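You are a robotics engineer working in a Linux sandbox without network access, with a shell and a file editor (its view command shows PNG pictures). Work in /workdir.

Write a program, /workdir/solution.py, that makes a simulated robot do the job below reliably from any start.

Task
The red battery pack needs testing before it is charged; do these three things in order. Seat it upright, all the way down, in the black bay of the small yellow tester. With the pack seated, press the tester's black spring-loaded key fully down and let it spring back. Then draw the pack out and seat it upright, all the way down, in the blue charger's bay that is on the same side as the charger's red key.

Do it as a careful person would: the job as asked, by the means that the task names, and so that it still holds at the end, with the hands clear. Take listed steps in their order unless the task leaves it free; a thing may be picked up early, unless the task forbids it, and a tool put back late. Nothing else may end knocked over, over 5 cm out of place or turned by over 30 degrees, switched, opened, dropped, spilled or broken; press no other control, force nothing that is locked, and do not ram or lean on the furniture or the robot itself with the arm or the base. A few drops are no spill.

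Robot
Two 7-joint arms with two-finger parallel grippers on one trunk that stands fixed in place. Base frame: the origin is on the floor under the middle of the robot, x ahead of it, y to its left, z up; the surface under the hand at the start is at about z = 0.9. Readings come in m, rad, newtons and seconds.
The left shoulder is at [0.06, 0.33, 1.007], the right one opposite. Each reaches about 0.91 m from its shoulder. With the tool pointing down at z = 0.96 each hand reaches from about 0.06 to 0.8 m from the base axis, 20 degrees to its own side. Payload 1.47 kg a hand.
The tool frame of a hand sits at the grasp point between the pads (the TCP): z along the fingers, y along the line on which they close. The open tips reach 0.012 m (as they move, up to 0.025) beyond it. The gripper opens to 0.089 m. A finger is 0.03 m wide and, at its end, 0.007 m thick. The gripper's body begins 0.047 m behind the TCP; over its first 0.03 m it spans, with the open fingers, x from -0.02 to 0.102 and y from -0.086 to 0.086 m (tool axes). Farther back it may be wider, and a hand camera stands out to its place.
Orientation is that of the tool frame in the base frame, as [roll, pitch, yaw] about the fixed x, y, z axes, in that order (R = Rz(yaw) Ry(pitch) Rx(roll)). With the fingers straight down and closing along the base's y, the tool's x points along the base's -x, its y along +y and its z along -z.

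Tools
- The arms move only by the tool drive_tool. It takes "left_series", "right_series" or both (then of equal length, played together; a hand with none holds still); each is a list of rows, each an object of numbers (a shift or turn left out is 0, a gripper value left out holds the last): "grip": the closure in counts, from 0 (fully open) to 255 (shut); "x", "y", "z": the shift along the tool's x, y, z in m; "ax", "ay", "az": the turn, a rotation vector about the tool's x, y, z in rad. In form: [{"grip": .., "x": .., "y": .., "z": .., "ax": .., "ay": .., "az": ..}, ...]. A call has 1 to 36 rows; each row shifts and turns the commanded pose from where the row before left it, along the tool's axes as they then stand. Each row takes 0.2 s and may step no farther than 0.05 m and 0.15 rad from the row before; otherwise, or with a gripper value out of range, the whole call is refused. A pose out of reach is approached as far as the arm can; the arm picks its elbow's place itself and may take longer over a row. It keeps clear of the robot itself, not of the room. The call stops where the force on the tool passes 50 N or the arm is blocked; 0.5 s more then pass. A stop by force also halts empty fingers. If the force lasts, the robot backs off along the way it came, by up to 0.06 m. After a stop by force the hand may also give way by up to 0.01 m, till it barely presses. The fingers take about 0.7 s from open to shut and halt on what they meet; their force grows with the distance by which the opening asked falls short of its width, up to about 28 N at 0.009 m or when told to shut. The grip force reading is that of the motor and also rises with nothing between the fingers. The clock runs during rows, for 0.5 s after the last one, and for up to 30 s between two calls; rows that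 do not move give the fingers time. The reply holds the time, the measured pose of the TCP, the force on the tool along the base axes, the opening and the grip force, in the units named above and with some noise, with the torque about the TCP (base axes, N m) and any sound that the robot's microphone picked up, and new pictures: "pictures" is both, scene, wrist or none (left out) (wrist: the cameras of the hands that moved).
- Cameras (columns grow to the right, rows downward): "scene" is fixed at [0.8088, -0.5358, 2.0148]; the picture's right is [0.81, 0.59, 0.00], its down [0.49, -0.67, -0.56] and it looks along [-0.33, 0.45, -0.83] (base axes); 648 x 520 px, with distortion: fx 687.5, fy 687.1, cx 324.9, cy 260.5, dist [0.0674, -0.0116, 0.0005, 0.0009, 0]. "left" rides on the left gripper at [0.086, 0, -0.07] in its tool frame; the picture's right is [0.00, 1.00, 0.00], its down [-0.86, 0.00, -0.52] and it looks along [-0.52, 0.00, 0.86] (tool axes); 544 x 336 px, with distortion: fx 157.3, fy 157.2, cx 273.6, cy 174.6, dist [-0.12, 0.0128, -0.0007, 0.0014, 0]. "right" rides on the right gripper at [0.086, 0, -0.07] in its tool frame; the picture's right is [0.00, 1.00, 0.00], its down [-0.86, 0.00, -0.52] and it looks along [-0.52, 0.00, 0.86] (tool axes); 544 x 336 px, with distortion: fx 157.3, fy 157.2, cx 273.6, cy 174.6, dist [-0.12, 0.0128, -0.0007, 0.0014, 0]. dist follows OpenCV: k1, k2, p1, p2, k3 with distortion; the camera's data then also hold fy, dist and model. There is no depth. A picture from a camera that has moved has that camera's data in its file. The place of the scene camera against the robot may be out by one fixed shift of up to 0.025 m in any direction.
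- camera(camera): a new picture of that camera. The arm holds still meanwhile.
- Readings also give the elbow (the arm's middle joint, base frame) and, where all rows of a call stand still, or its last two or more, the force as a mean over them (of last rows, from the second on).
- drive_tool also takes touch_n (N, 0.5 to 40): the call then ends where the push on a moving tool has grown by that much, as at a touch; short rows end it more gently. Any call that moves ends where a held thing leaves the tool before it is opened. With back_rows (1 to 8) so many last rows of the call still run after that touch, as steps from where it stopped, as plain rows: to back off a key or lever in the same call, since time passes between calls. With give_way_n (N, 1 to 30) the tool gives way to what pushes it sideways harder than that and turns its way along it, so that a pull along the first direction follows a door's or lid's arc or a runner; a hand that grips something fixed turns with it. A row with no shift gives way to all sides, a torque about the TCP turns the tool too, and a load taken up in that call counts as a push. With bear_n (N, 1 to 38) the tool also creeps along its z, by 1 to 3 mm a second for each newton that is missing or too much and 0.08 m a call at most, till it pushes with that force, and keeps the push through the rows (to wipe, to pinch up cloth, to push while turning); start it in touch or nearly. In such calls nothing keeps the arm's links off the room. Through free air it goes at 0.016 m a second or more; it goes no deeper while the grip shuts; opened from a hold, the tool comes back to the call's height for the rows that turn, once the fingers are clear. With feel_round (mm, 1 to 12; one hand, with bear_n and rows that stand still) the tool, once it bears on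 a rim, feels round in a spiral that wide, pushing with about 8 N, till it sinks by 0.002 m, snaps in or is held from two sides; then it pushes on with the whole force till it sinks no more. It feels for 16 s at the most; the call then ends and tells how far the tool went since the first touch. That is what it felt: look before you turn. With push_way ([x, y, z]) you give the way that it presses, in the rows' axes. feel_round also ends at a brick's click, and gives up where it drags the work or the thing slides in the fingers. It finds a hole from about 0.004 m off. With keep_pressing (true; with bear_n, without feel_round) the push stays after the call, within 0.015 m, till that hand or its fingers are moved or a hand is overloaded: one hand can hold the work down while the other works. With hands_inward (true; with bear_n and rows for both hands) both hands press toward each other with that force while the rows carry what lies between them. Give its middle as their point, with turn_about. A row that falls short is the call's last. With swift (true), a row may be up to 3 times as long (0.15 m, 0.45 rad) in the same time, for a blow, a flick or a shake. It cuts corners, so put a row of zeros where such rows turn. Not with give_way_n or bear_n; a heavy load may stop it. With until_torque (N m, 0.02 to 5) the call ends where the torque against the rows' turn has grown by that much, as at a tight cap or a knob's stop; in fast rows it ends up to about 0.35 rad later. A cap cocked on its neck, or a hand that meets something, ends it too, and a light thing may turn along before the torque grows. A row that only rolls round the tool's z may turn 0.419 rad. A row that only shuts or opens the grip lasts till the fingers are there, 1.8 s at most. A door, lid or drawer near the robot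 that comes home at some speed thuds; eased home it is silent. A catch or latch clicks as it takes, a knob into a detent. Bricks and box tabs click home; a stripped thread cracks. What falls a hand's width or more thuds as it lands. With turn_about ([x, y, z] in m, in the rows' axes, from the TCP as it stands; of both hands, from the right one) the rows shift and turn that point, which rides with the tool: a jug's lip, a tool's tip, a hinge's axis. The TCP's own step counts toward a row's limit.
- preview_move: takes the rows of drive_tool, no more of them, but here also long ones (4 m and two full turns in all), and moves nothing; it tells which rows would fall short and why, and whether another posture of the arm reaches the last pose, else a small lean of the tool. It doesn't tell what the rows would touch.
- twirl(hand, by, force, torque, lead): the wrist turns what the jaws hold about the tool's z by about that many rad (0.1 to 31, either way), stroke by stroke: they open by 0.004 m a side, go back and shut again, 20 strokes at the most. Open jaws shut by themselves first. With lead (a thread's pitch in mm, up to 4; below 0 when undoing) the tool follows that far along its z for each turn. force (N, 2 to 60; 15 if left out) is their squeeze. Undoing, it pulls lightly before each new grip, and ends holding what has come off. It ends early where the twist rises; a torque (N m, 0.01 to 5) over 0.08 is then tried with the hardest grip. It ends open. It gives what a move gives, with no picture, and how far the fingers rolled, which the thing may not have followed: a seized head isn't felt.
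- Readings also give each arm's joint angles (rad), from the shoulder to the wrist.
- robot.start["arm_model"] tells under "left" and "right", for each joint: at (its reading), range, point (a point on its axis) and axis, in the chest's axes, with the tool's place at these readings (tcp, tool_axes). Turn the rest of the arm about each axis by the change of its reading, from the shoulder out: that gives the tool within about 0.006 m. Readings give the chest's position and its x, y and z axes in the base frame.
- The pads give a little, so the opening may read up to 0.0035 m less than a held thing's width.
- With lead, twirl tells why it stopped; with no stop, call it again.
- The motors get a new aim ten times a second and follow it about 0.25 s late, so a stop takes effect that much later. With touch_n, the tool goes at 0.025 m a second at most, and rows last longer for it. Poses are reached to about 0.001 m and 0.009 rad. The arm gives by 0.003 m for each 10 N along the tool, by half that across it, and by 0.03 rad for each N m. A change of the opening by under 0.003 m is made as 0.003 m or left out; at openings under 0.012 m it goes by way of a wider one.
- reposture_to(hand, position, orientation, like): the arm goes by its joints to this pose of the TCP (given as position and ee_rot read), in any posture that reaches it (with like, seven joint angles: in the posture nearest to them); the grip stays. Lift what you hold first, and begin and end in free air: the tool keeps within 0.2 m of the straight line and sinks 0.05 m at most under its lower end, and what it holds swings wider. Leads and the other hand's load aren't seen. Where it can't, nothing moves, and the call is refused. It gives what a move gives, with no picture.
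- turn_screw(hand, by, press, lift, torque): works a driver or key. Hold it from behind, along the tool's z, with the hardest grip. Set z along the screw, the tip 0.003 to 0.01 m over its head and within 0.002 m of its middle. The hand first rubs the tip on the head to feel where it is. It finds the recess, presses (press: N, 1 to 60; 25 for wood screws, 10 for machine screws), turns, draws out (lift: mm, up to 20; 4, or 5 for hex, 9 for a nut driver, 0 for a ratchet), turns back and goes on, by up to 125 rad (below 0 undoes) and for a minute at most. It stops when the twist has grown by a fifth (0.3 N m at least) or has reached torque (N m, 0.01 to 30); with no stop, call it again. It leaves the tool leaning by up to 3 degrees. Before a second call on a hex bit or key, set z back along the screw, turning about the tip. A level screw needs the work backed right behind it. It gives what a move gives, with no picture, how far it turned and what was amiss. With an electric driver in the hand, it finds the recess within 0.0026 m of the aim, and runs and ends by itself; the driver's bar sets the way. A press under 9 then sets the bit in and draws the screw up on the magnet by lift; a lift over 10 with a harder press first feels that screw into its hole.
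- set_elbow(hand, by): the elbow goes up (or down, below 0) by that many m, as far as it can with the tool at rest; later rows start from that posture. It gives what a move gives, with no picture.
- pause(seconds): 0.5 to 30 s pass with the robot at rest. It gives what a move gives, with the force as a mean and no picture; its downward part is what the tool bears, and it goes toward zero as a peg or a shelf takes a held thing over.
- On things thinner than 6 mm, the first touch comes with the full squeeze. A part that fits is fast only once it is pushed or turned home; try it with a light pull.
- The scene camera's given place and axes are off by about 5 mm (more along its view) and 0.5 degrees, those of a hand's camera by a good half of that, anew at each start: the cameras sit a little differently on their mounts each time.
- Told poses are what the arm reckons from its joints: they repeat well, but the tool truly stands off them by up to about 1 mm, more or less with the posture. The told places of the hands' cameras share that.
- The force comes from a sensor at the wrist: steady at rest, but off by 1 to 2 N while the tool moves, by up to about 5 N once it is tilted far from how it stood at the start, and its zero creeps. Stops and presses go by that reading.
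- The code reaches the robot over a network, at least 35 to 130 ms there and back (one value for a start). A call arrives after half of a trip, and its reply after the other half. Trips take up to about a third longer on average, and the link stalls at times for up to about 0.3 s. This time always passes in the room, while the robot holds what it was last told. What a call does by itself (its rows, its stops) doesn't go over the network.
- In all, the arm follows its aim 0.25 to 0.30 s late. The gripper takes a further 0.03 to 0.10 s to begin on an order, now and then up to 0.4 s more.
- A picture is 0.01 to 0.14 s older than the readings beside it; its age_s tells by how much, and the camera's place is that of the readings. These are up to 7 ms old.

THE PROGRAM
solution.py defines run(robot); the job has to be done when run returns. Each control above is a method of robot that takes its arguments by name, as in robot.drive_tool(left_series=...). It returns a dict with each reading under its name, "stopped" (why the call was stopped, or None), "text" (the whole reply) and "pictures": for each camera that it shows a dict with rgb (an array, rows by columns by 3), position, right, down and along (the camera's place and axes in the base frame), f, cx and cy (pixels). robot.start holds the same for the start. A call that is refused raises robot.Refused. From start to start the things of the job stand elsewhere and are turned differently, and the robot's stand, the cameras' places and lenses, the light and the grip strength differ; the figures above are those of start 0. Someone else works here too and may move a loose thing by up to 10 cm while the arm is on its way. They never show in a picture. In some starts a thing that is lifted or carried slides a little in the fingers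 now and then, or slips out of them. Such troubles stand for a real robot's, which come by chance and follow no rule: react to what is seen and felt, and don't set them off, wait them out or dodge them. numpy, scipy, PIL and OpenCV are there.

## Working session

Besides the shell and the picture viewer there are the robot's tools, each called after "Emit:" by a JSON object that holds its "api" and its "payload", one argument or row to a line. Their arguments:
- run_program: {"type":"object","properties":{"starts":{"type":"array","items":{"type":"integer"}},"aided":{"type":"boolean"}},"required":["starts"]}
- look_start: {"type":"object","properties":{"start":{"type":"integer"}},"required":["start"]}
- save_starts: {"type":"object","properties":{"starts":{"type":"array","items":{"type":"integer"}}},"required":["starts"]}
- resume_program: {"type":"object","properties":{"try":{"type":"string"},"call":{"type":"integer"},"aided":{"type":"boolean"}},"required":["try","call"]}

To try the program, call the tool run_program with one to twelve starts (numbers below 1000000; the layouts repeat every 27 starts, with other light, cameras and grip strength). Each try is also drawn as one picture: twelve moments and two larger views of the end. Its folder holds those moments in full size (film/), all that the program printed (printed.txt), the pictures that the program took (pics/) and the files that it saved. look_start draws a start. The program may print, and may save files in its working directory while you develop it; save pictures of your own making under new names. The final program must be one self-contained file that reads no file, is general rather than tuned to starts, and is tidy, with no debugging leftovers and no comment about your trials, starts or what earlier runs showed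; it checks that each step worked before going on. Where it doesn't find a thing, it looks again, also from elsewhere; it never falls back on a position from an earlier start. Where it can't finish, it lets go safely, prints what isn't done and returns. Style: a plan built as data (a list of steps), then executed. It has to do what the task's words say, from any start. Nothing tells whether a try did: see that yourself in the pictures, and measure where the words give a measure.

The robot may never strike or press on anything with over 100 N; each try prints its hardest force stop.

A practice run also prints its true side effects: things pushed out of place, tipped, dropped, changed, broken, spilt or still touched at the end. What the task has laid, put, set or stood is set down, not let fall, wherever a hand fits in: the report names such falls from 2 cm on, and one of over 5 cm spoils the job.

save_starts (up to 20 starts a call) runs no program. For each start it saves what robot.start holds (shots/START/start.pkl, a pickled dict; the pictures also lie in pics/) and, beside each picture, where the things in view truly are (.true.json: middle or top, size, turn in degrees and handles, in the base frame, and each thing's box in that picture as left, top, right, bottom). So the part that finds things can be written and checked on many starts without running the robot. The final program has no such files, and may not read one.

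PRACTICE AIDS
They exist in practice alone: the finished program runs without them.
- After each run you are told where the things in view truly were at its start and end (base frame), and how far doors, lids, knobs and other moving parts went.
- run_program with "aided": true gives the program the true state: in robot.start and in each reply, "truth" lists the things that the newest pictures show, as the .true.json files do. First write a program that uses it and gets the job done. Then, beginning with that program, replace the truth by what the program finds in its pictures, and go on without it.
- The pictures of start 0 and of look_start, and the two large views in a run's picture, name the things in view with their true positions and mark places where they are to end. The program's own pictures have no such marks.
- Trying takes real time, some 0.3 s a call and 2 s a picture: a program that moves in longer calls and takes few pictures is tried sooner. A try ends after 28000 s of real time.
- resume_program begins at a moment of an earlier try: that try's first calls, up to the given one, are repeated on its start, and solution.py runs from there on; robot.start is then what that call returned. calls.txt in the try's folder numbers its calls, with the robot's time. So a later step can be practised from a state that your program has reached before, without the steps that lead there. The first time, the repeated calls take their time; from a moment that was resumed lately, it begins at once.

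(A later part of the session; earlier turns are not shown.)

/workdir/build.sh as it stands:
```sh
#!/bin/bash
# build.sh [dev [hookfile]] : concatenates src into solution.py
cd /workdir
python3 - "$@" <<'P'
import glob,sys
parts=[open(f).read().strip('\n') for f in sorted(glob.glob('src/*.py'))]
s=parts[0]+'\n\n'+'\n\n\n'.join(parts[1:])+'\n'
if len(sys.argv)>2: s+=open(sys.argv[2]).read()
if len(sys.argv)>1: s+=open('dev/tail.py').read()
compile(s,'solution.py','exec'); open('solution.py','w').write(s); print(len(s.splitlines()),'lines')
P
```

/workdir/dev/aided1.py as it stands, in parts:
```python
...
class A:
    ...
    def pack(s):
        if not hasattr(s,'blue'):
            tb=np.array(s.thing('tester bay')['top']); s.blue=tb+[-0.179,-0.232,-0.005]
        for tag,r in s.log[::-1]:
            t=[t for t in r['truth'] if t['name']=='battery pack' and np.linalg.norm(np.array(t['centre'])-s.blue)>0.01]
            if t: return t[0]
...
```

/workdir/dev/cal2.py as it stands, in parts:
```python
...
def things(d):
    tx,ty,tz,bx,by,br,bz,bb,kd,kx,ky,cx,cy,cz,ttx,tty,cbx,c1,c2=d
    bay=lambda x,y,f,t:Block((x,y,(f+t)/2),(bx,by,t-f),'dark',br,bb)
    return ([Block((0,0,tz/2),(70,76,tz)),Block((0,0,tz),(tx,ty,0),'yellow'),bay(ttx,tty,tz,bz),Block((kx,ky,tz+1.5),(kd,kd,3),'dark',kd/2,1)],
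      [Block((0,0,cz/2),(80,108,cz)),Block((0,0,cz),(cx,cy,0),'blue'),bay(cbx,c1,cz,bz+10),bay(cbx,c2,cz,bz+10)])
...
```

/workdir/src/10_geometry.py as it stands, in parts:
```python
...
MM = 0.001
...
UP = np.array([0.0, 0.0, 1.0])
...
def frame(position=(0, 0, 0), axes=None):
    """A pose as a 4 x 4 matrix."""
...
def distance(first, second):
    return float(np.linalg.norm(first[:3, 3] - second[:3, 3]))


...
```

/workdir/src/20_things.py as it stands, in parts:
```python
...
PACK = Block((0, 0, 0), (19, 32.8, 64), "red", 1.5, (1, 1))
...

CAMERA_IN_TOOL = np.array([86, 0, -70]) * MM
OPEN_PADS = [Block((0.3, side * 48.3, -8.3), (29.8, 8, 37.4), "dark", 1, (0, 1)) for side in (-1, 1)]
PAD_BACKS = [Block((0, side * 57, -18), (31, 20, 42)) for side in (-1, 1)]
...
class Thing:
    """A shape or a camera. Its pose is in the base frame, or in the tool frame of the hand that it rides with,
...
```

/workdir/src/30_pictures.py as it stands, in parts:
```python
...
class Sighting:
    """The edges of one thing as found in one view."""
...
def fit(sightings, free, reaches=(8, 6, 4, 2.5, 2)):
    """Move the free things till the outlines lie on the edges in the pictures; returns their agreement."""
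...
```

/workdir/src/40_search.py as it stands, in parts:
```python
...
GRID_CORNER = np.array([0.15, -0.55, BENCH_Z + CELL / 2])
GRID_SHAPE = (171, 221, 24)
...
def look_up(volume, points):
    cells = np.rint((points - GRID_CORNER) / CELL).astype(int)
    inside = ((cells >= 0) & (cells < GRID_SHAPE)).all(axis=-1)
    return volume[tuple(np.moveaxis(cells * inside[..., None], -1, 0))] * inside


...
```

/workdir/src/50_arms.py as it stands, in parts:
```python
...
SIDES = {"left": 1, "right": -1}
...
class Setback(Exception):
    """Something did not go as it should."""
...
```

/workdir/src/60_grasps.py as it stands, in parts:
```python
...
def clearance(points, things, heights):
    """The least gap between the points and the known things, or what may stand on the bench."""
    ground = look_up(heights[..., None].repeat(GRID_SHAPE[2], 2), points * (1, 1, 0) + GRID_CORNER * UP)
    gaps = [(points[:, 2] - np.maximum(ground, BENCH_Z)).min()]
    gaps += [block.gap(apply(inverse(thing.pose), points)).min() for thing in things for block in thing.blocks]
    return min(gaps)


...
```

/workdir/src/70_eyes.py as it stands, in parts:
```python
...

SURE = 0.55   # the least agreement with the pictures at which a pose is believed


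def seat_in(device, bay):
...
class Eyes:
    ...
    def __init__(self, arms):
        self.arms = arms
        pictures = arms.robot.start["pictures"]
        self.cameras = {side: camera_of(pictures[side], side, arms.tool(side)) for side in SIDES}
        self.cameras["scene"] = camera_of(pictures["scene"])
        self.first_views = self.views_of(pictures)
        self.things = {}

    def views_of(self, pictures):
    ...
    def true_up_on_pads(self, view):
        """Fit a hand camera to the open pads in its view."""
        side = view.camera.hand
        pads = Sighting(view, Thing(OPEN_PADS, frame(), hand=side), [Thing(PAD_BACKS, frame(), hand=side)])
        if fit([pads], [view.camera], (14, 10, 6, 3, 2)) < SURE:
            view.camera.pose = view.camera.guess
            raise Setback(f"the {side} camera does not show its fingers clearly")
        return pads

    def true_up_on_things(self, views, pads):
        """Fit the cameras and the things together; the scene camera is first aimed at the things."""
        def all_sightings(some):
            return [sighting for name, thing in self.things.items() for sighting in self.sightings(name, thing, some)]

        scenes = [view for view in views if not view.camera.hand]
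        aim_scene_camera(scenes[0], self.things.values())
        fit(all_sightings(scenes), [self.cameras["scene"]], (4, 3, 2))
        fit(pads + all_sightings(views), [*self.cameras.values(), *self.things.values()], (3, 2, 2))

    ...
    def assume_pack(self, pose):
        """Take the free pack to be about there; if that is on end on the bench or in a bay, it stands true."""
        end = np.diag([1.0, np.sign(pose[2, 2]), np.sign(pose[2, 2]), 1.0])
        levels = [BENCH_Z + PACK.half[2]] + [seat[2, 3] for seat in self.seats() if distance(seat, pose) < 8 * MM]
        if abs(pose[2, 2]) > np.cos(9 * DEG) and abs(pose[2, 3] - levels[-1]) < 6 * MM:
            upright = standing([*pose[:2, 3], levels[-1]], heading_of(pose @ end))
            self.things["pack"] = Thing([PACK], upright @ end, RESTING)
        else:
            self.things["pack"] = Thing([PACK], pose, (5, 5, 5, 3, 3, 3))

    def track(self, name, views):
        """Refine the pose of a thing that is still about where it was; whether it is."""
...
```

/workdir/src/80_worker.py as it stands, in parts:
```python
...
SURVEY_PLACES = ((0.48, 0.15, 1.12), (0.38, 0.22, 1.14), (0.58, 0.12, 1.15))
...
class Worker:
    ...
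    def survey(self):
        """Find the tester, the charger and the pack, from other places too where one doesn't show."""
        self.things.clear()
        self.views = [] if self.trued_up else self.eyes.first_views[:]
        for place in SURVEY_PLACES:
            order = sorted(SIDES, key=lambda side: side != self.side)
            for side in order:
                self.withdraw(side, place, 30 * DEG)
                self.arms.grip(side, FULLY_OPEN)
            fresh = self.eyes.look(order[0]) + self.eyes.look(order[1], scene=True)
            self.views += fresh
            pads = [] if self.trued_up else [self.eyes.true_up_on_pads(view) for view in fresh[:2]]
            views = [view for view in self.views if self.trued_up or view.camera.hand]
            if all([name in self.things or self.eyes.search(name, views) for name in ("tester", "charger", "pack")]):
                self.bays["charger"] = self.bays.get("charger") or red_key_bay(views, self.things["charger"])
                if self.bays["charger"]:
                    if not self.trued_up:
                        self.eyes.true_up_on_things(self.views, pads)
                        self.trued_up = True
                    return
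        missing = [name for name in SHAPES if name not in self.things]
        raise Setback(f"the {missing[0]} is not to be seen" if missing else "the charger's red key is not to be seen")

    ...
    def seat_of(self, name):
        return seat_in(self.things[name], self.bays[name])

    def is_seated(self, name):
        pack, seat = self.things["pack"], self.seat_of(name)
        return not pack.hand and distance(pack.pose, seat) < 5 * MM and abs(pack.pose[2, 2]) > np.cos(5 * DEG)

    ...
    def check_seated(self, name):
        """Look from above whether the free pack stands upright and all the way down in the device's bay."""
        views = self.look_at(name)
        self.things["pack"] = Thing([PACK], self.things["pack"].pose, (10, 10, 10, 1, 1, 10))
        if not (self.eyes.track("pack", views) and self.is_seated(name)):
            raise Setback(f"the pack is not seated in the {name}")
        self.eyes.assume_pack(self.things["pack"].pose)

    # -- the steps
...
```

View /workdir/dev/t.png

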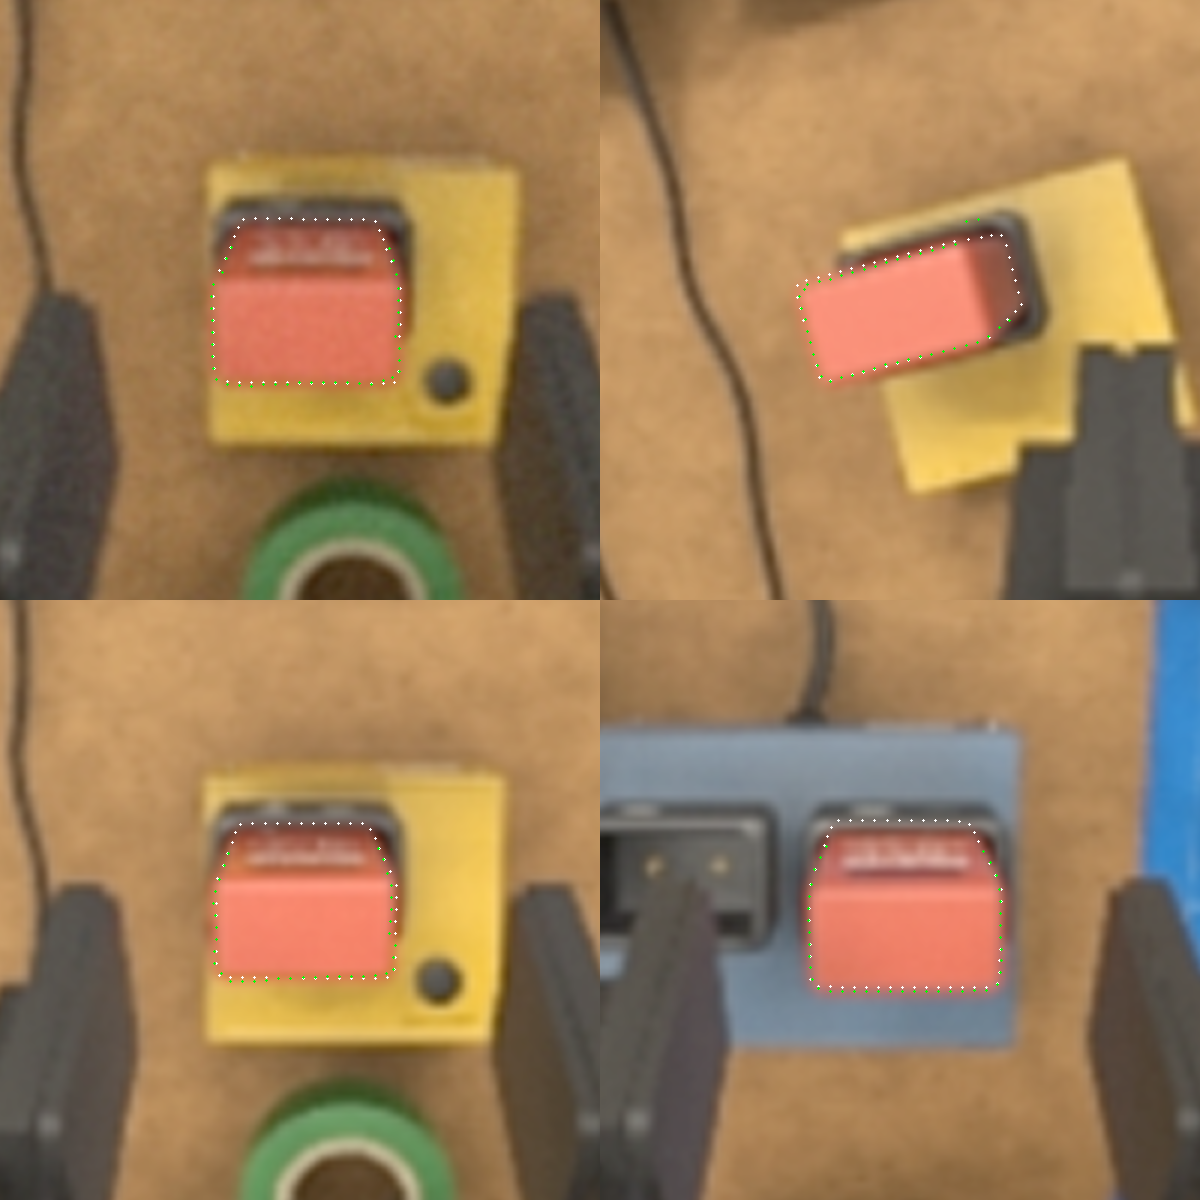

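```bash
cd /workdir && python3 - <<'E'
import re
def sub(f,a,b):
    s=open(f).read(); assert s.count(a)==1,(f,a,s.count(a)); open(f,'w').write(s.replace(a,b))
sub('src/20_things.py','CAMERA_IN_TOOL = np.array([86, 0, -70]) * MM\n','')
sub('src/60_grasps.py','''    ground = look_up(heights[..., None].repeat(GRID_SHAPE[2], 2), points * (1, 1, 0) + GRID_CORNER * UP)
''','''    ground = look_up(np.broadcast_to(heights[..., None], GRID_SHAPE), points * (1, 1, 0) + GRID_CORNER * UP)
''')
sub('src/70_eyes.py','''SURE = 0.55   # the least agreement with the pictures at which a pose is believed
''','''SURE = 0.55            # the least agreement with the pictures at which a pose is believed
SEAT_SLACK = 9 * MM    # how far from its seat a seated pack may seem to be; one on the rim is twice as far
''')
sub('src/70_eyes.py','''        """Fit a hand camera to the open pads in its view."""
        side = view.camera.hand
        pads = Sighting(view, Thing(OPEN_PADS, frame(), hand=side), [Thing(PAD_BACKS, frame(), hand=side)])
        if fit([pads], [view.camera], (14, 10, 6, 3, 2)) < SURE:
            view.camera.pose = view.camera.guess
            raise Setback(f"the {side} camera does not show its fingers clearly")
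        return pads
''','''        """Fit a hand camera to the open pads in its view, if they show clearly."""
        side, before = view.camera.hand, view.camera.pose
        pads = Sighting(view, Thing(OPEN_PADS, frame(), hand=side), [Thing(PAD_BACKS, frame(), hand=side)])
        if fit([pads], [view.camera], (14, 10, 6, 3, 2)) >= SURE:
            self.pads[side] = pads
        else:
            view.camera.pose = before
''')
sub('src/70_eyes.py','def true_up_on_things(self, views, pads):','def true_up_on_things(self, views):')
sub('src/70_eyes.py','fit(pads + all_sightings(views),','fit([*self.pads.values(), *all_sightings(views)],')
sub('src/70_eyes.py','''        self.things = {}
''','''        self.things, self.pads = {}, {}
''')
sub('src/70_eyes.py','if distance(seat, pose) < 8 * MM]','if distance(seat, pose) < SEAT_SLACK]')
sub('src/80_worker.py','''            pads = [] if self.trued_up else [self.eyes.true_up_on_pads(view) for view in fresh[:2]]
''','''            for view in fresh[:2]:
                if view.camera.hand not in self.eyes.pads:
                    self.eyes.true_up_on_pads(view)
            if len(self.eyes.pads) < len(SIDES) and place != SURVEY_PLACES[-1]:
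                continue
''')
sub('src/80_worker.py','self.eyes.true_up_on_things(self.views, pads)','self.eyes.true_up_on_things(self.views)')
sub('src/80_worker.py','distance(pack.pose, seat) < 5 * MM and','distance(pack.pose, seat) < SEAT_SLACK and')
sub('src/80_worker.py','''        self.things["pack"] = Thing([PACK], self.things["pack"].pose, (10, 10, 10, 1, 1, 10))
        if not (self.eyes.track("pack", views) and self.is_seated(name)):
            raise Setback(f"the pack is not seated in the {name}")
        self.eyes.assume_pack(self.things["pack"].pose)
''','''        self.things["pack"] = Thing([PACK], self.seat_of(name), (5, 5, 3, 1, 1, 5))
        if not (self.eyes.track("pack", views) and self.is_seated(name)):
            raise Setback(f"the pack is not seated in the {name}")
''')
E
./build.sh dev
```

```text
1182 lines
```

Emit:
{"api": "run_program", "payload": {
  "starts": [1,2,3,4,5,6,7,8,9,10,11,12],
  "aided": true
}}

```text
start 1: the program ran to its end; ended at 126 s after 86 calls; force stops 0; side effects: none; picture: runs/009_start1/film.png
truly, at the start (base frame, m): battery pack middle [0.342, 0.191, 0.932], turned -131.0 degrees; tester bay top [0.579, 0.062, 0.937], turned -90.0 degrees; test key middle [0.547, 0.028, 0.935], slid to -0.0 (shut 0.0, open 0.002); charger right bay top [0.728, 0.029, 0.947], turned -90.0 degrees; battery pack middle [0.4, -0.17, 0.932], turned -90.0 degrees; knurled shaft cap middle [0.495, -0.135, 0.942], turned -90.0 degrees; knurled shaft cap middle [0.515, -0.075, 0.942], turned -90.0 degrees; brushless motor middle [0.495, -0.135, 0.922], turned -90.0 degrees; brushless motor middle [0.515, -0.075, 0.922], turned -90.0 degrees; insulating tape middle [0.475, 0.05, 0.909], turned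 -90.0 degrees; soldering iron cord middle [0.546, 0.211, 0.906]; battery tester middle [0.565, 0.05, 0.929], turned -90.0 degrees; nail brush middle [0.475, 0.42, 0.917], turned -86.0 degrees; nut middle [0.605, -0.085, 0.907], turned -90.0 degrees; nut middle [0.605, -0.145, 0.907], turned -56.0 degrees; nut middle [0.617, -0.115, 0.907], turned -73.0 degrees
truly, at the end (base frame, m): battery pack middle [0.728, 0.029, 0.979], turned -90.0 degrees; tester bay top [0.579, 0.062, 0.937], turned -90.0 degrees; test key middle [0.547, 0.028, 0.935], slid to -0.0 (shut 0.0, open 0.002); charger right bay top [0.728, 0.029, 0.947], turned -90.0 degrees; soldering iron cord middle [0.546, 0.211, 0.906]; insulating tape middle [0.475, 0.05, 0.909], turned -90.0 degrees; battery tester middle [0.565, 0.05, 0.929], turned -90.0 degrees; knurled shaft cap middle [0.515, -0.075, 0.942], turned -90.0 degrees; brushless motor middle [0.515, -0.075, 0.922], turned -90.0 degrees; soldering iron middle [0.706, 0.285, 0.936], turned -90.0 degrees; circuit board middle [0.57, 0.365, 0.905], turned -96.0 degrees; soldering station middle [0.75, 0.18, 0.943], turned -90.0 degrees; battery charger middle [0.72, 0.055, 0.934], turned -90.0 degrees; nail brush middle [0.475, 0.42, 0.917], turned -86.0 degrees; knurled shaft cap middle [0.495, -0.135, 0.942], turned -90.0 degrees; foam wrist rest middle [0.494, -0.496, 0.913]
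truly, parts that move: test key slides from 0 (shut) to 2 (open) mm: -0 at the start, -0 to 2 on the way, -0 at the end; soldering station power key slides from 0 (shut) to 2 (open) mm: -0 at the start, -0 to -0 on the way, -0 at the end; temperature dial turns from 0 (shut) to 270 (open) degrees: 90 at the start, 90 to 90 on the way, 90 at the end; charger power key slides from 0 (shut) to 2 (open) mm: -0 at the start, -0 to -0 on the way, -0 at the end
Done: the pack is tested and seated in the charger.

start 2: the program ran to its end; ended at 238 s after 156 calls; force stops 0; side effects: none; picture: runs/009_start2/film.png
truly, at the start (base frame, m): battery pack middle [0.286, -0.012, 0.932], turned -142.0 degrees; tester bay top [0.629, 0.012, 0.937], turned -90.0 degrees; test key middle [0.597, -0.022, 0.935], slid to -0.0 (shut 0.0, open 0.002); charger right bay top [0.778, -0.021, 0.947], turned -90.0 degrees; battery pack middle [0.45, -0.22, 0.932], turned -90.0 degrees; knurled shaft cap middle [0.545, -0.185, 0.942], turned -90.0 degrees; insulating tape middle [0.525, 0.0, 0.909], turned -90.0 degrees; knurled shaft cap middle [0.565, -0.125, 0.942], turned -90.0 degrees; brushless motor middle [0.545, -0.185, 0.922], turned -90.0 degrees; soldering iron cord middle [0.596, 0.161, 0.906]; brushless motor middle [0.565, -0.125, 0.922], turned -90.0 degrees; battery tester middle [0.615, 0.0, 0.929], turned -90.0 degrees; nail brush middle [0.525, 0.37, 0.917], turned -86.0 degrees; circuit board middle [0.62, 0.315, 0.905], turned -96.0 degrees; nut middle [0.655, -0.195, 0.907], turned -56.0 degrees; nut middle [0.655, -0.135, 0.907], turned -90.0 degrees
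truly, at the end (base frame, m): battery pack middle [0.779, -0.021, 0.979], turned -90.0 degrees; tester bay top [0.629, 0.012, 0.937], turned -90.0 degrees; test key middle [0.597, -0.022, 0.935], slid to -0.0 (shut 0.0, open 0.002); charger right bay top [0.778, -0.021, 0.947], turned -90.0 degrees; knurled shaft cap middle [0.545, -0.185, 0.942], turned -90.0 degrees; knurled shaft cap middle [0.565, -0.125, 0.942], turned -90.0 degrees; battery pack middle [0.45, -0.22, 0.932], turned -90.0 degrees; brushless motor middle [0.545, -0.185, 0.922], turned -90.0 degrees; brushless motor middle [0.565, -0.125, 0.922], turned -90.0 degrees; insulating tape middle [0.525, 0.0, 0.909], turned -90.0 degrees; nut middle [0.655, -0.135, 0.907], turned -90.0 degrees; nut middle [0.655, -0.195, 0.907], turned -56.0 degrees; nut middle [0.667, -0.165, 0.907], turned -73.0 degrees; battery tester middle [0.615, 0.0, 0.929], turned -90.0 degrees; nut middle [0.667, -0.225, 0.907], turned -39.0 degrees; hex key middle [0.72, -0.17, 0.905], turned -80.0 degrees
truly, parts that move: test key slides from 0 (shut) to 2 (open) mm: -0 at the start, -0 to 2 on the way, -0 at the end; temperature dial turns from 0 (shut) to 270 (open) degrees: 90 at the start, 90 to 90 on the way, 90 at the end; soldering station power key slides from 0 (shut) to 2 (open) mm: -0 at the start, -0 to -0 on the way, -0 at the end; front sensor cable third length turns from 0 (shut) to 100 (open) degrees: -0 at the start, -0 to -0 on the way, -0 at the end; charger power key slides from 0 (shut) to 2 (open) mm: -0 at the start, -0 to -0 on the way, -0 at the end
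Setback (seat the pack in the tester): the pack had to be stood up anew
Done: the pack is tested and seated in the charger.

start 3: the program ran to its end; ended at 143 s after 96 calls; force stops 0; side effects: none; picture: runs/009_start3/film.png
truly, at the start (base frame, m): battery pack middle [0.431, 0.099, 0.932], turned -148.0 degrees; tester bay top [0.629, 0.062, 0.937], turned -90.0 degrees; test key middle [0.597, 0.028, 0.935], slid to -0.0 (shut 0.0, open 0.002); charger right bay top [0.778, 0.029, 0.947], turned -90.0 degrees; insulating tape middle [0.525, 0.05, 0.909], turned -90.0 degrees; battery pack middle [0.45, -0.17, 0.932], turned -90.0 degrees; soldering iron cord middle [0.596, 0.211, 0.906]; nail brush middle [0.525, 0.42, 0.917], turned -86.0 degrees; knurled shaft cap middle [0.545, -0.135, 0.942], turned -90.0 degrees; knurled shaft cap middle [0.565, -0.075, 0.942], turned -90.0 degrees; battery tester middle [0.615, 0.05, 0.929], turned -90.0 degrees; brushless motor middle [0.545, -0.135, 0.922], turned -90.0 degrees; brushless motor middle [0.565, -0.075, 0.922], turned -90.0 degrees; circuit board middle [0.62, 0.365, 0.905], turned -96.0 degrees
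truly, at the end (base frame, m): battery pack middle [0.778, 0.029, 0.979], turned -90.0 degrees; tester bay top [0.629, 0.062, 0.937], turned -90.0 degrees; test key middle [0.597, 0.028, 0.935], slid to -0.0 (shut 0.0, open 0.002); charger right bay top [0.778, 0.029, 0.947], turned -90.0 degrees; insulating tape middle [0.525, 0.05, 0.909], turned -90.0 degrees; soldering iron cord middle [0.596, 0.211, 0.906]; battery tester middle [0.615, 0.05, 0.929], turned -90.0 degrees; knurled shaft cap middle [0.565, -0.075, 0.942], turned -90.0 degrees; brushless motor middle [0.565, -0.075, 0.922], turned -90.0 degrees; nail brush middle [0.525, 0.42, 0.917], turned -86.0 degrees; circuit board middle [0.62, 0.365, 0.905], turned -96.0 degrees; soldering iron middle [0.756, 0.285, 0.936], turned -90.0 degrees; knurled shaft cap middle [0.545, -0.135, 0.942], turned -90.0 degrees; brushless motor middle [0.545, -0.135, 0.922], turned -90.0 degrees; battery charger middle [0.77, 0.055, 0.934], turned -90.0 degrees; nut middle [0.655, -0.085, 0.907], turned -90.0 degrees
truly, parts that move: test key slides from 0 (shut) to 2 (open) mm: -0 at the start, -0 to 2 on the way, -0 at the end; soldering station power key slides from 0 (shut) to 2 (open) mm: -0 at the start, -0 to -0 on the way, -0 at the end; temperature dial turns from 0 (shut) to 270 (open) degrees: 90 at the start, 90 to 90 on the way, 90 at the end; charger power key slides from 0 (shut) to 2 (open) mm: -0 at the start, -0 to -0 on the way, -0 at the end
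Done: the pack is tested and seated in the charger.

start 4: the program ran to its end; ended at 187 s after 128 calls; force stops 0; side effects: none; picture: runs/009_start4/film.png
truly, at the start (base frame, m): battery pack middle [0.298, -0.077, 0.932], turned 78.0 degrees; tester bay top [0.629, 0.062, 0.937], turned -90.0 degrees; test key middle [0.597, 0.028, 0.935], slid to -0.0 (shut 0.0, open 0.002); charger right bay top [0.778, 0.029, 0.947], turned -90.0 degrees; battery pack middle [0.45, -0.17, 0.932], turned -90.0 degrees; insulating tape middle [0.525, 0.05, 0.909], turned -90.0 degrees; knurled shaft cap middle [0.545, -0.135, 0.942], turned -90.0 degrees; soldering iron cord middle [0.596, 0.211, 0.906]; knurled shaft cap middle [0.565, -0.075, 0.942], turned -90.0 degrees; brushless motor middle [0.545, -0.135, 0.922], turned -90.0 degrees; battery tester middle [0.615, 0.05, 0.929], turned -90.0 degrees; brushless motor middle [0.565, -0.075, 0.922], turned -90.0 degrees; nail brush middle [0.525, 0.42, 0.917], turned -86.0 degrees; circuit board middle [0.62, 0.365, 0.905], turned -96.0 degrees
truly, at the end (base frame, m): battery pack middle [0.779, 0.03, 0.979], turned -90.0 degrees; tester bay top [0.629, 0.062, 0.937], turned -90.0 degrees; test key middle [0.597, 0.028, 0.935], slid to -0.0 (shut 0.0, open 0.002); charger right bay top [0.778, 0.029, 0.947], turned -90.0 degrees; insulating tape middle [0.525, 0.05, 0.909], turned -90.0 degrees; soldering iron cord middle [0.596, 0.211, 0.906]; battery tester middle [0.615, 0.05, 0.929], turned -90.0 degrees; knurled shaft cap middle [0.565, -0.075, 0.942], turned -90.0 degrees; soldering station power key middle [0.738, 0.16, 0.941], slid to -0.0 (shut 0.0, open 0.002); brushless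 motor middle [0.565, -0.075, 0.922], turned -90.0 degrees; nail brush middle [0.525, 0.42, 0.917], turned -86.0 degrees; circuit board middle [0.62, 0.365, 0.905], turned -96.0 degrees; knurled shaft cap middle [0.545, -0.135, 0.942], turned -90.0 degrees; charger power key middle [0.728, 0.021, 0.921], slid to -0.0 (shut 0.0, open 0.002); soldering iron middle [0.756, 0.285, 0.936], turned -90.0 degrees; brushless motor middle [0.545, -0.135, 0.922], turned -90.0 degrees
truly, parts that move: test key slides from 0 (shut) to 2 (open) mm: -0 at the start, -0 to 2 on the way, -0 at the end; soldering station power key slides from 0 (shut) to 2 (open) mm: -0 at the start, -0 to -0 on the way, -0 at the end; charger power key slides from 0 (shut) to 2 (open) mm: -0 at the start, -0 to -0 on the way, -0 at the end; temperature dial turns from 0 (shut) to 270 (open) degrees: 90 at the start, 90 to 90 on the way, 90 at the end; front sensor cable third length turns from 0 (shut) to 100 (open) degrees: -0 at the start, -0 to -0 on the way, -0 at the end; battery lead third length turns from 0 (shut) to 100 (open) degrees: -0 at the start, -0 to -0 on the way, -0 at the end; black jumper wire fourth length turns from 0 (shut) to 100 (open) degrees: 0 at the start, 0 to 0 on the way, 0 at the end
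Setback (seat the pack in the charger, on the side of its red key): stopped in row 4 (left hand): the held thing left the tool; the commanded pose is now the measured one
Done: the pack is tested and seated in the charger.

start 5: the program ran to its end; ended at 145 s after 95 calls; force stops 0; side effects: none; picture: runs/009_start5/film.png
truly, at the start (base frame, m): battery pack middle [0.498, 0.058, 0.932], turned 144.0 degrees; tester bay top [0.679, 0.112, 0.937], turned -90.0 degrees; test key middle [0.647, 0.078, 0.935], slid to -0.0 (shut 0.0, open 0.002); charger right bay top [0.828, 0.079, 0.947], turned -90.0 degrees; insulating tape middle [0.575, 0.1, 0.909], turned -90.0 degrees; battery pack middle [0.5, -0.12, 0.932], turned -90.0 degrees; soldering iron cord middle [0.646, 0.261, 0.906]; battery tester middle [0.665, 0.1, 0.929], turned -90.0 degrees; nail brush middle [0.575, 0.47, 0.917], turned -86.0 degrees; knurled shaft cap middle [0.595, -0.085, 0.942], turned -90.0 degrees; knurled shaft cap middle [0.615, -0.025, 0.942], turned -90.0 degrees; brushless motor middle [0.595, -0.085, 0.922], turned -90.0 degrees; brushless motor middle [0.615, -0.025, 0.922], turned -90.0 degrees; circuit board middle [0.67, 0.415, 0.905], turned -96.0 degrees
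truly, at the end (base frame, m): battery pack middle [0.827, 0.079, 0.979], turned -90.0 degrees; tester bay top [0.679, 0.112, 0.937], turned -90.0 degrees; test key middle [0.647, 0.078, 0.935], slid to -0.0 (shut 0.0, open 0.002); charger right bay top [0.828, 0.079, 0.947], turned -90.0 degrees; insulating tape middle [0.575, 0.1, 0.909], turned -90.0 degrees; battery tester middle [0.665, 0.1, 0.929], turned -90.0 degrees; knurled shaft cap middle [0.615, -0.025, 0.942], turned -90.0 degrees; soldering iron cord middle [0.646, 0.261, 0.906]; brushless motor middle [0.615, -0.025, 0.922], turned -90.0 degrees; knurled shaft cap middle [0.595, -0.085, 0.942], turned -90.0 degrees; battery pack middle [0.5, -0.12, 0.932], turned -90.0 degrees; brushless motor middle [0.595, -0.085, 0.922], turned -90.0 degrees; nut middle [0.705, -0.035, 0.907], turned -90.0 degrees; temperature dial middle [0.779, 0.252, 0.929], turned to 90.0 degrees (shut 0.0, open 270.0); nut middle [0.717, -0.065, 0.907], turned -73.0 degrees; nail brush middle [0.575, 0.47, 0.917], turned -86.0 degrees
truly, parts that move: test key slides from 0 (shut) to 2 (open) mm: -0 at the start, -0 to 2 on the way, -0 at the end; soldering station power key slides from 0 (shut) to 2 (open) mm: -0 at the start, -0 to -0 on the way, -0 at the end; charger power key slides from 0 (shut) to 2 (open) mm: -0 at the start, -0 to -0 on the way, -0 at the end; temperature dial turns from 0 (shut) to 270 (open) degrees: 90 at the start, 90 to 90 on the way, 90 at the end
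Done: the pack is tested and seated in the charger.

start 6: the program ran to its end; ended at 136 s after 94 calls; force stops 0; side effects: none; picture: runs/009_start6/film.png
truly, at the start (base frame, m): battery pack middle [0.301, 0.034, 0.932], turned -112.0 degrees; tester bay top [0.579, 0.062, 0.937], turned -90.0 degrees; test key middle [0.547, 0.028, 0.935], slid to -0.0 (shut 0.0, open 0.002); charger right bay top [0.728, 0.029, 0.947], turned -90.0 degrees; battery pack middle [0.4, -0.17, 0.932], turned -90.0 degrees; knurled shaft cap middle [0.495, -0.135, 0.942], turned -90.0 degrees; knurled shaft cap middle [0.515, -0.075, 0.942], turned -90.0 degrees; brushless motor middle [0.495, -0.135, 0.922], turned -90.0 degrees; insulating tape middle [0.475, 0.05, 0.909], turned -90.0 degrees; brushless motor middle [0.515, -0.075, 0.922], turned -90.0 degrees; soldering iron cord middle [0.546, 0.211, 0.906]; battery tester middle [0.565, 0.05, 0.929], turned -90.0 degrees; nut middle [0.605, -0.145, 0.907], turned -56.0 degrees; nut middle [0.605, -0.085, 0.907], turned -90.0 degrees; nut middle [0.617, -0.115, 0.907], turned -73.0 degrees; nut middle [0.617, -0.175, 0.907], turned -39.0 degrees
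truly, at the end (base frame, m): battery pack middle [0.728, 0.029, 0.979], turned -90.0 degrees; tester bay top [0.579, 0.062, 0.937], turned -90.0 degrees; test key middle [0.547, 0.028, 0.935], slid to -0.0 (shut 0.0, open 0.002); soldering iron cord middle [0.546, 0.211, 0.906]; insulating tape middle [0.475, 0.05, 0.909], turned -90.0 degrees; battery tester middle [0.565, 0.05, 0.929], turned -90.0 degrees; temperature dial middle [0.679, 0.202, 0.929], turned to 90.0 degrees (shut 0.0, open 270.0); knurled shaft cap middle [0.515, -0.075, 0.942], turned -90.0 degrees; brushless motor middle [0.515, -0.075, 0.922], turned -90.0 degrees; soldering iron middle [0.706, 0.285, 0.936], turned -90.0 degrees; circuit board middle [0.57, 0.365, 0.905], turned -96.0 degrees; soldering station middle [0.75, 0.18, 0.943], turned -90.0 degrees; battery charger middle [0.72, 0.055, 0.934], turned -90.0 degrees; nail brush middle [0.475, 0.42, 0.917], turned -86.0 degrees; knurled shaft cap middle [0.495, -0.135, 0.942], turned -90.0 degrees; foam wrist rest middle [0.494, -0.496, 0.913]
truly, parts that move: test key slides from 0 (shut) to 2 (open) mm: -0 at the start, -0 to 2 on the way, -0 at the end; temperature dial turns from 0 (shut) to 270 (open) degrees: 90 at the start, 90 to 90 on the way, 90 at the end; soldering station power key slides from 0 (shut) to 2 (open) mm: -0 at the start, -0 to -0 on the way, -0 at the end; battery lead third length turns from 0 (shut) to 100 (open) degrees: -0 at the start, -0 to -0 on the way, -0 at the end; charger power key slides from 0 (shut) to 2 (open) mm: -0 at the start, -0 to -0 on the way, -0 at the end
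Done: the pack is tested and seated in the charger.

start 7: the program ran to its end; ended at 140 s after 88 calls; force stops 0; side effects: none; picture: runs/009_start7/film.png
truly, at the start (base frame, m): battery pack middle [0.278, -0.033, 0.932], turned 113.0 degrees; tester bay top [0.579, 0.112, 0.937], turned -90.0 degrees; test key middle [0.547, 0.078, 0.935], slid to -0.0 (shut 0.0, open 0.002); charger right bay top [0.728, 0.079, 0.947], turned -90.0 degrees; insulating tape middle [0.475, 0.1, 0.909], turned -90.0 degrees; battery pack middle [0.4, -0.12, 0.932], turned -90.0 degrees; soldering iron cord middle [0.546, 0.261, 0.906]; battery tester middle [0.565, 0.1, 0.929], turned -90.0 degrees; knurled shaft cap middle [0.495, -0.085, 0.942], turned -90.0 degrees; knurled shaft cap middle [0.515, -0.025, 0.942], turned -90.0 degrees; brushless motor middle [0.515, -0.025, 0.922], turned -90.0 degrees; brushless motor middle [0.495, -0.085, 0.922], turned -90.0 degrees; nail brush middle [0.475, 0.47, 0.917], turned -86.0 degrees; soldering station power key middle [0.688, 0.21, 0.941], slid to -0.0 (shut 0.0, open 0.002); temperature dial middle [0.679, 0.252, 0.929], turned to 90.0 degrees (shut 0.0, open 270.0); circuit board middle [0.57, 0.415, 0.905], turned -96.0 degrees
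truly, at the end (base frame, m): battery pack middle [0.729, 0.079, 0.979], turned -92.0 degrees; tester bay top [0.579, 0.112, 0.937], turned -90.0 degrees; test key middle [0.547, 0.078, 0.935], slid to -0.0 (shut 0.0, open 0.002); charger right bay top [0.728, 0.079, 0.947], turned -90.0 degrees; insulating tape middle [0.475, 0.1, 0.909], turned -90.0 degrees; battery tester middle [0.565, 0.1, 0.929], turned -90.0 degrees; soldering iron cord middle [0.546, 0.261, 0.906]; knurled shaft cap middle [0.515, -0.025, 0.942], turned -90.0 degrees; brushless motor middle [0.515, -0.025, 0.922], turned -90.0 degrees; soldering station power key middle [0.688, 0.21, 0.941], slid to -0.0 (shut 0.0, open 0.002); charger power key middle [0.678, 0.071, 0.921], slid to -0.0 (shut 0.0, open 0.002); temperature dial middle [0.679, 0.252, 0.929], turned to 90.0 degrees (shut 0.0, open 270.0); knurled shaft cap middle [0.495, -0.085, 0.942], turned -90.0 degrees; nut middle [0.605, -0.035, 0.907], turned -90.0 degrees; brushless motor middle [0.495, -0.085, 0.922], turned -90.0 degrees; battery charger middle [0.72, 0.105, 0.934], turned -90.0 degrees
truly, parts that move: test key slides from 0 (shut) to 2 (open) mm: -0 at the start, -0 to 2 on the way, -0 at the end; soldering station power key slides from 0 (shut) to 2 (open) mm: -0 at the start, -0 to -0 on the way, -0 at the end; temperature dial turns from 0 (shut) to 270 (open) degrees: 90 at the start, 90 to 90 on the way, 90 at the end; charger power key slides from 0 (shut) to 2 (open) mm: -0 at the start, -0 to -0 on the way, -0 at the end
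Done: the pack is tested and seated in the charger.

start 8: the program ran to its end; ended at 137 s after 93 calls; force stops 0; side effects: none; picture: runs/009_start8/film.png
truly, at the start (base frame, m): battery pack middle [0.419, 0.069, 0.932], turned -75.0 degrees; tester bay top [0.629, 0.012, 0.937], turned -90.0 degrees; test key middle [0.597, -0.022, 0.935], slid to -0.0 (shut 0.0, open 0.002); charger right bay top [0.778, -0.021, 0.947], turned -90.0 degrees; battery pack middle [0.45, -0.22, 0.932], turned -90.0 degrees; knurled shaft cap middle [0.545, -0.185, 0.942], turned -90.0 degrees; knurled shaft cap middle [0.565, -0.125, 0.942], turned -90.0 degrees; brushless motor middle [0.545, -0.185, 0.922], turned -90.0 degrees; brushless motor middle [0.565, -0.125, 0.922], turned -90.0 degrees; insulating tape middle [0.525, 0.0, 0.909], turned -90.0 degrees; soldering iron cord middle [0.596, 0.161, 0.906]; nail brush middle [0.525, 0.37, 0.917], turned -86.0 degrees; battery tester middle [0.615, 0.0, 0.929], turned -90.0 degrees; nut middle [0.655, -0.135, 0.907], turned -90.0 degrees; nut middle [0.655, -0.195, 0.907], turned -56.0 degrees; nut middle [0.667, -0.165, 0.907], turned -73.0 degrees
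truly, at the end (base frame, m): battery pack middle [0.778, -0.021, 0.979], turned -91.0 degrees; tester bay top [0.629, 0.012, 0.937], turned -90.0 degrees; test key middle [0.597, -0.022, 0.935], slid to -0.0 (shut 0.0, open 0.002); charger right bay top [0.778, -0.021, 0.947], turned -90.0 degrees; knurled shaft cap middle [0.545, -0.185, 0.942], turned -90.0 degrees; knurled shaft cap middle [0.565, -0.125, 0.942], turned -90.0 degrees; battery pack middle [0.45, -0.22, 0.932], turned -90.0 degrees; brushless motor middle [0.545, -0.185, 0.922], turned -90.0 degrees; brushless motor middle [0.565, -0.125, 0.922], turned -90.0 degrees; insulating tape middle [0.525, 0.0, 0.909], turned -90.0 degrees; nut middle [0.655, -0.135, 0.907], turned -90.0 degrees; nut middle [0.655, -0.195, 0.907], turned -56.0 degrees; nut middle [0.667, -0.165, 0.907], turned -73.0 degrees; battery tester middle [0.615, 0.0, 0.929], turned -90.0 degrees; nut middle [0.667, -0.225, 0.907], turned -39.0 degrees; hex key middle [0.72, -0.17, 0.905], turned -80.0 degrees
truly, parts that move: test key slides from 0 (shut) to 2 (open) mm: -0 at the start, -0 to 2 on the way, -0 at the end; temperature dial turns from 0 (shut) to 270 (open) degrees: 90 at the start, 90 to 90 on the way, 90 at the end; soldering station power key slides from 0 (shut) to 2 (open) mm: -0 at the start, -0 to -0 on the way, -0 at the end; charger power key slides from 0 (shut) to 2 (open) mm: -0 at the start, -0 to -0 on the way, -0 at the end
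Done: the pack is tested and seated in the charger.

start 9: the program ran to its end; ended at 151 s after 111 calls; force stops 0; side effects: none; picture: runs/009_start9/film.png
truly, at the start (base frame, m): battery pack middle [0.419, -0.138, 0.932], turned -89.0 degrees; tester bay top [0.679, 0.112, 0.937], turned -90.0 degrees; test key middle [0.647, 0.078, 0.935], slid to -0.0 (shut 0.0, open 0.002); charger right bay top [0.828, 0.079, 0.947], turned -90.0 degrees; battery pack middle [0.5, -0.12, 0.932], turned -90.0 degrees; insulating tape middle [0.575, 0.1, 0.909], turned -90.0 degrees; knurled shaft cap middle [0.595, -0.085, 0.942], turned -90.0 degrees; knurled shaft cap middle [0.615, -0.025, 0.942], turned -90.0 degrees; brushless motor middle [0.595, -0.085, 0.922], turned -90.0 degrees
truly, at the end (base frame, m): battery pack middle [0.829, 0.08, 0.979], turned -91.0 degrees; tester bay top [0.679, 0.112, 0.937], turned -90.0 degrees; test key middle [0.647, 0.078, 0.935], slid to -0.0 (shut 0.0, open 0.002); charger right bay top [0.828, 0.079, 0.947], turned -90.0 degrees; insulating tape middle [0.575, 0.1, 0.909], turned -90.0 degrees; battery tester middle [0.665, 0.1, 0.929], turned -90.0 degrees; knurled shaft cap middle [0.615, -0.025, 0.942], turned -90.0 degrees; soldering iron cord middle [0.646, 0.261, 0.906]; brushless motor middle [0.615, -0.025, 0.922], turned -90.0 degrees; knurled shaft cap middle [0.595, -0.085, 0.942], turned -90.0 degrees; battery pack middle [0.5, -0.12, 0.932], turned -90.0 degrees; brushless motor middle [0.595, -0.085, 0.922], turned -90.0 degrees; nut middle [0.705, -0.035, 0.907], turned -90.0 degrees; temperature dial middle [0.779, 0.252, 0.929], turned to 90.0 degrees (shut 0.0, open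 270.0); nut middle [0.717, -0.065, 0.907], turned -73.0 degrees; nail brush middle [0.575, 0.47, 0.917], turned -86.0 degrees
truly, parts that move: test key slides from 0 (shut) to 2 (open) mm: -0 at the start, -0 to 2 on the way, -0 at the end; temperature dial turns from 0 (shut) to 270 (open) degrees: 90 at the start, 90 to 90 on the way, 90 at the end; red jumper wire fourth length turns from 0 (shut) to 100 (open) degrees: 0 at the start, 0 to 0 on the way, 0 at the end; charger power key slides from 0 (shut) to 2 (open) mm: -0 at the start, -0 to -0 on the way, -0 at the end; soldering station power key slides from 0 (shut) to 2 (open) mm: -0 at the start, -0 to -0 on the way, -0 at the end
Done: the pack is tested and seated in the charger.

start 10: the program ran to its end; ended at 146 s after 96 calls; force stops 0; side effects: none; picture: runs/009_start10/film.png
truly, at the start (base frame, m): battery pack middle [0.41, 0.025, 0.932], turned 168.0 degrees; tester bay top [0.629, 0.062, 0.937], turned -90.0 degrees; test key middle [0.597, 0.028, 0.935], slid to -0.0 (shut 0.0, open 0.002); charger right bay top [0.778, 0.029, 0.947], turned -90.0 degrees; battery pack middle [0.45, -0.17, 0.932], turned -90.0 degrees; knurled shaft cap middle [0.545, -0.135, 0.942], turned -90.0 degrees; knurled shaft cap middle [0.565, -0.075, 0.942], turned -90.0 degrees; insulating tape middle [0.525, 0.05, 0.909], turned -90.0 degrees; brushless motor middle [0.545, -0.135, 0.922], turned -90.0 degrees; brushless motor middle [0.565, -0.075, 0.922], turned -90.0 degrees; soldering iron cord middle [0.596, 0.211, 0.906]; battery tester middle [0.615, 0.05, 0.929], turned -90.0 degrees; nail brush middle [0.525, 0.42, 0.917], turned -86.0 degrees; nut middle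 [0.655, -0.085, 0.907], turned -90.0 degrees; nut middle [0.655, -0.145, 0.907], turned -56.0 degrees; nut middle [0.667, -0.115, 0.907], turned -73.0 degrees
truly, at the end (base frame, m): battery pack middle [0.779, 0.03, 0.979], turned -92.0 degrees; tester bay top [0.629, 0.062, 0.937], turned -90.0 degrees; test key middle [0.597, 0.028, 0.935], slid to -0.0 (shut 0.0, open 0.002); charger right bay top [0.778, 0.029, 0.947], turned -90.0 degrees; insulating tape middle [0.525, 0.05, 0.909], turned -90.0 degrees; soldering iron cord middle [0.596, 0.211, 0.906]; battery tester middle [0.615, 0.05, 0.929], turned -90.0 degrees; knurled shaft cap middle [0.565, -0.075, 0.942], turned -90.0 degrees; brushless motor middle [0.565, -0.075, 0.922], turned -90.0 degrees; nail brush middle [0.525, 0.42, 0.917], turned -86.0 degrees; circuit board middle [0.62, 0.365, 0.905], turned -96.0 degrees; knurled shaft cap middle [0.545, -0.135, 0.942], turned -90.0 degrees; soldering iron middle [0.756, 0.285, 0.936], turned -90.0 degrees; brushless motor middle [0.545, -0.135, 0.922], turned -90.0 degrees; nut middle [0.655, -0.085, 0.907], turned -90.0 degrees; battery charger middle [0.77, 0.055, 0.934], turned -90.0 degrees
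truly, parts that move: test key slides from 0 (shut) to 2 (open) mm: -0 at the start, -0 to 2 on the way, -0 at the end; soldering station power key slides from 0 (shut) to 2 (open) mm: -0 at the start, -0 to -0 on the way, -0 at the end; temperature dial turns from 0 (shut) to 270 (open) degrees: 90 at the start, 90 to 90 on the way, 90 at the end; charger power key slides from 0 (shut) to 2 (open) mm: -0 at the start, -0 to -0 on the way, -0 at the end
Done: the pack is tested and seated in the charger.

start 11: the program ran to its end; ended at 136 s after 98 calls; force stops 0; side effects: none; picture: runs/009_start11/film.png
truly, at the start (base frame, m): battery pack middle [0.414, -0.061, 0.932], turned -137.0 degrees; tester bay top [0.629, 0.062, 0.937], turned -90.0 degrees; test key middle [0.597, 0.028, 0.935], slid to -0.0 (shut 0.0, open 0.002); charger right bay top [0.778, 0.029, 0.947], turned -90.0 degrees; battery pack middle [0.45, -0.17, 0.932], turned -90.0 degrees; knurled shaft cap middle [0.545, -0.135, 0.942], turned -90.0 degrees; knurled shaft cap middle [0.565, -0.075, 0.942], turned -90.0 degrees; brushless motor middle [0.545, -0.135, 0.922], turned -90.0 degrees; brushless motor middle [0.565, -0.075, 0.922], turned -90.0 degrees; insulating tape middle [0.525, 0.05, 0.909], turned -90.0 degrees; soldering iron cord middle [0.596, 0.211, 0.906]; battery tester middle [0.615, 0.05, 0.929], turned -90.0 degrees; nut middle [0.655, -0.145, 0.907], turned -56.0 degrees; nut middle [0.655, -0.085, 0.907], turned -90.0 degrees; nut middle [0.667, -0.115, 0.907], turned -73.0 degrees; nut middle [0.667, -0.175, 0.907], turned -39.0 degrees
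truly, at the end (base frame, m): battery pack middle [0.778, 0.029, 0.979], turned -90.0 degrees; tester bay top [0.629, 0.062, 0.937], turned -90.0 degrees; test key middle [0.597, 0.028, 0.935], slid to -0.0 (shut 0.0, open 0.002); charger right bay top [0.778, 0.029, 0.947], turned -90.0 degrees; insulating tape middle [0.525, 0.05, 0.909], turned -90.0 degrees; soldering iron cord middle [0.596, 0.211, 0.906]; battery tester middle [0.615, 0.05, 0.929], turned -90.0 degrees; knurled shaft cap middle [0.565, -0.075, 0.942], turned -90.0 degrees; brushless motor middle [0.565, -0.075, 0.922], turned -90.0 degrees; temperature dial middle [0.729, 0.202, 0.929], turned to 90.0 degrees (shut 0.0, open 270.0); nail brush middle [0.525, 0.42, 0.917], turned -86.0 degrees; circuit board middle [0.62, 0.365, 0.905], turned -96.0 degrees; knurled shaft cap middle [0.545, -0.135, 0.942], turned -90.0 degrees; soldering iron middle [0.756, 0.285, 0.936], turned -90.0 degrees; brushless motor middle [0.545, -0.135, 0.922], turned -90.0 degrees; battery charger middle [0.77, 0.055, 0.934], turned -90.0 degrees
truly, parts that move: test key slides from 0 (shut) to 2 (open) mm: -0 at the start, -0 to 2 on the way, -0 at the end; temperature dial turns from 0 (shut) to 270 (open) degrees: 90 at the start, 90 to 90 on the way, 90 at the end; soldering station power key slides from 0 (shut) to 2 (open) mm: -0 at the start, -0 to -0 on the way, -0 at the end; charger power key slides from 0 (shut) to 2 (open) mm: -0 at the start, -0 to -0 on the way, -0 at the end
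Done: the pack is tested and seated in the charger.

start 12: the program ran to its end; ended at 374 s after 262 calls; force stops 0; side effects: none; picture: runs/009_start12/film.png
truly, at the start (base frame, m): battery pack middle [0.368, 0.036, 0.932], turned -180.0 degrees; tester bay top [0.629, 0.062, 0.937], turned -90.0 degrees; test key middle [0.597, 0.028, 0.935], slid to -0.0 (shut 0.0, open 0.002); charger right bay top [0.778, 0.029, 0.947], turned -90.0 degrees; battery pack middle [0.45, -0.17, 0.932], turned -90.0 degrees; knurled shaft cap middle [0.545, -0.135, 0.942], turned -90.0 degrees; knurled shaft cap middle [0.565, -0.075, 0.942], turned -90.0 degrees; brushless motor middle [0.545, -0.135, 0.922], turned -90.0 degrees; brushless motor middle [0.565, -0.075, 0.922], turned -90.0 degrees; insulating tape middle [0.525, 0.05, 0.909], turned -90.0 degrees; soldering iron cord middle [0.596, 0.211, 0.906]; nut middle [0.655, -0.145, 0.907], turned -56.0 degrees; nut middle [0.655, -0.085, 0.907], turned -90.0 degrees; battery tester middle [0.615, 0.05, 0.929], turned -90.0 degrees; nut middle [0.667, -0.115, 0.907], turned -73.0 degrees; nut middle [0.667, -0.175, 0.907], turned -39.0 degrees
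truly, at the end (base frame, m): battery pack middle [0.368, 0.036, 0.932], turned -180.0 degrees; tester bay top [0.629, 0.062, 0.937], turned -90.0 degrees; test key middle [0.597, 0.028, 0.935], slid to -0.0 (shut 0.0, open 0.002); charger right bay top [0.778, 0.029, 0.947], turned -90.0 degrees; knurled shaft cap middle [0.545, -0.135, 0.942], turned -90.0 degrees; knurled shaft cap middle [0.565, -0.075, 0.942], turned -90.0 degrees; brushless motor middle [0.545, -0.135, 0.922], turned -90.0 degrees; insulating tape middle [0.525, 0.05, 0.909], turned -90.0 degrees; brushless motor middle [0.565, -0.075, 0.922], turned -90.0 degrees; soldering iron cord middle [0.596, 0.211, 0.906]; nut middle [0.655, -0.145, 0.907], turned -56.0 degrees; nut middle [0.655, -0.085, 0.907], turned -90.0 degrees; nut middle [0.667, -0.115, 0.907], turned -73.0 degrees; battery pack middle [0.45, -0.17, 0.932], turned -90.0 degrees; battery tester middle [0.615, 0.05, 0.929], turned -90.0 degrees; nut middle [0.667, -0.175, 0.907], turned -39.0 degrees
truly, parts that move: test key slides from 0 (shut) to 2 (open) mm: -0 at the start, -0 to -0 on the way, -0 at the end; temperature dial turns from 0 (shut) to 270 (open) degrees: 90 at the start, 90 to 90 on the way, 90 at the end; soldering station power key slides from 0 (shut) to 2 (open) mm: -0 at the start, -0 to -0 on the way, -0 at the end; charger power key slides from 0 (shut) to 2 (open) mm: -0 at the start, -0 to -0 on the way, -0 at the end
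Setback (find the pack, the tester and the charger): the charger is not to be seen
Setback (find the pack, the tester and the charger): the charger is not to be seen
Setback (find the pack, the tester and the charger): the charger is not to be seen
Setback (find the pack, the tester and the charger): the charger is not to be seen
Setback (find the pack, the tester and the charger): the charger is not to be seen
Setback (find the pack, the tester and the charger): the charger is not to be seen
Setback (find the pack, the tester and the charger): the charger is not to be seen
Setback (find the pack, the tester and the charger): the charger is not to be seen
Setback (find the pack, the tester and the charger): the charger is not to be seen
Setback (find the pack, the tester and the charger): the charger is not to be seen
Not done: find the pack, the tester and the charger; seat the pack in the tester; press the tester's key; seat the pack in the charger, on the side of its red key; clear the hands
```

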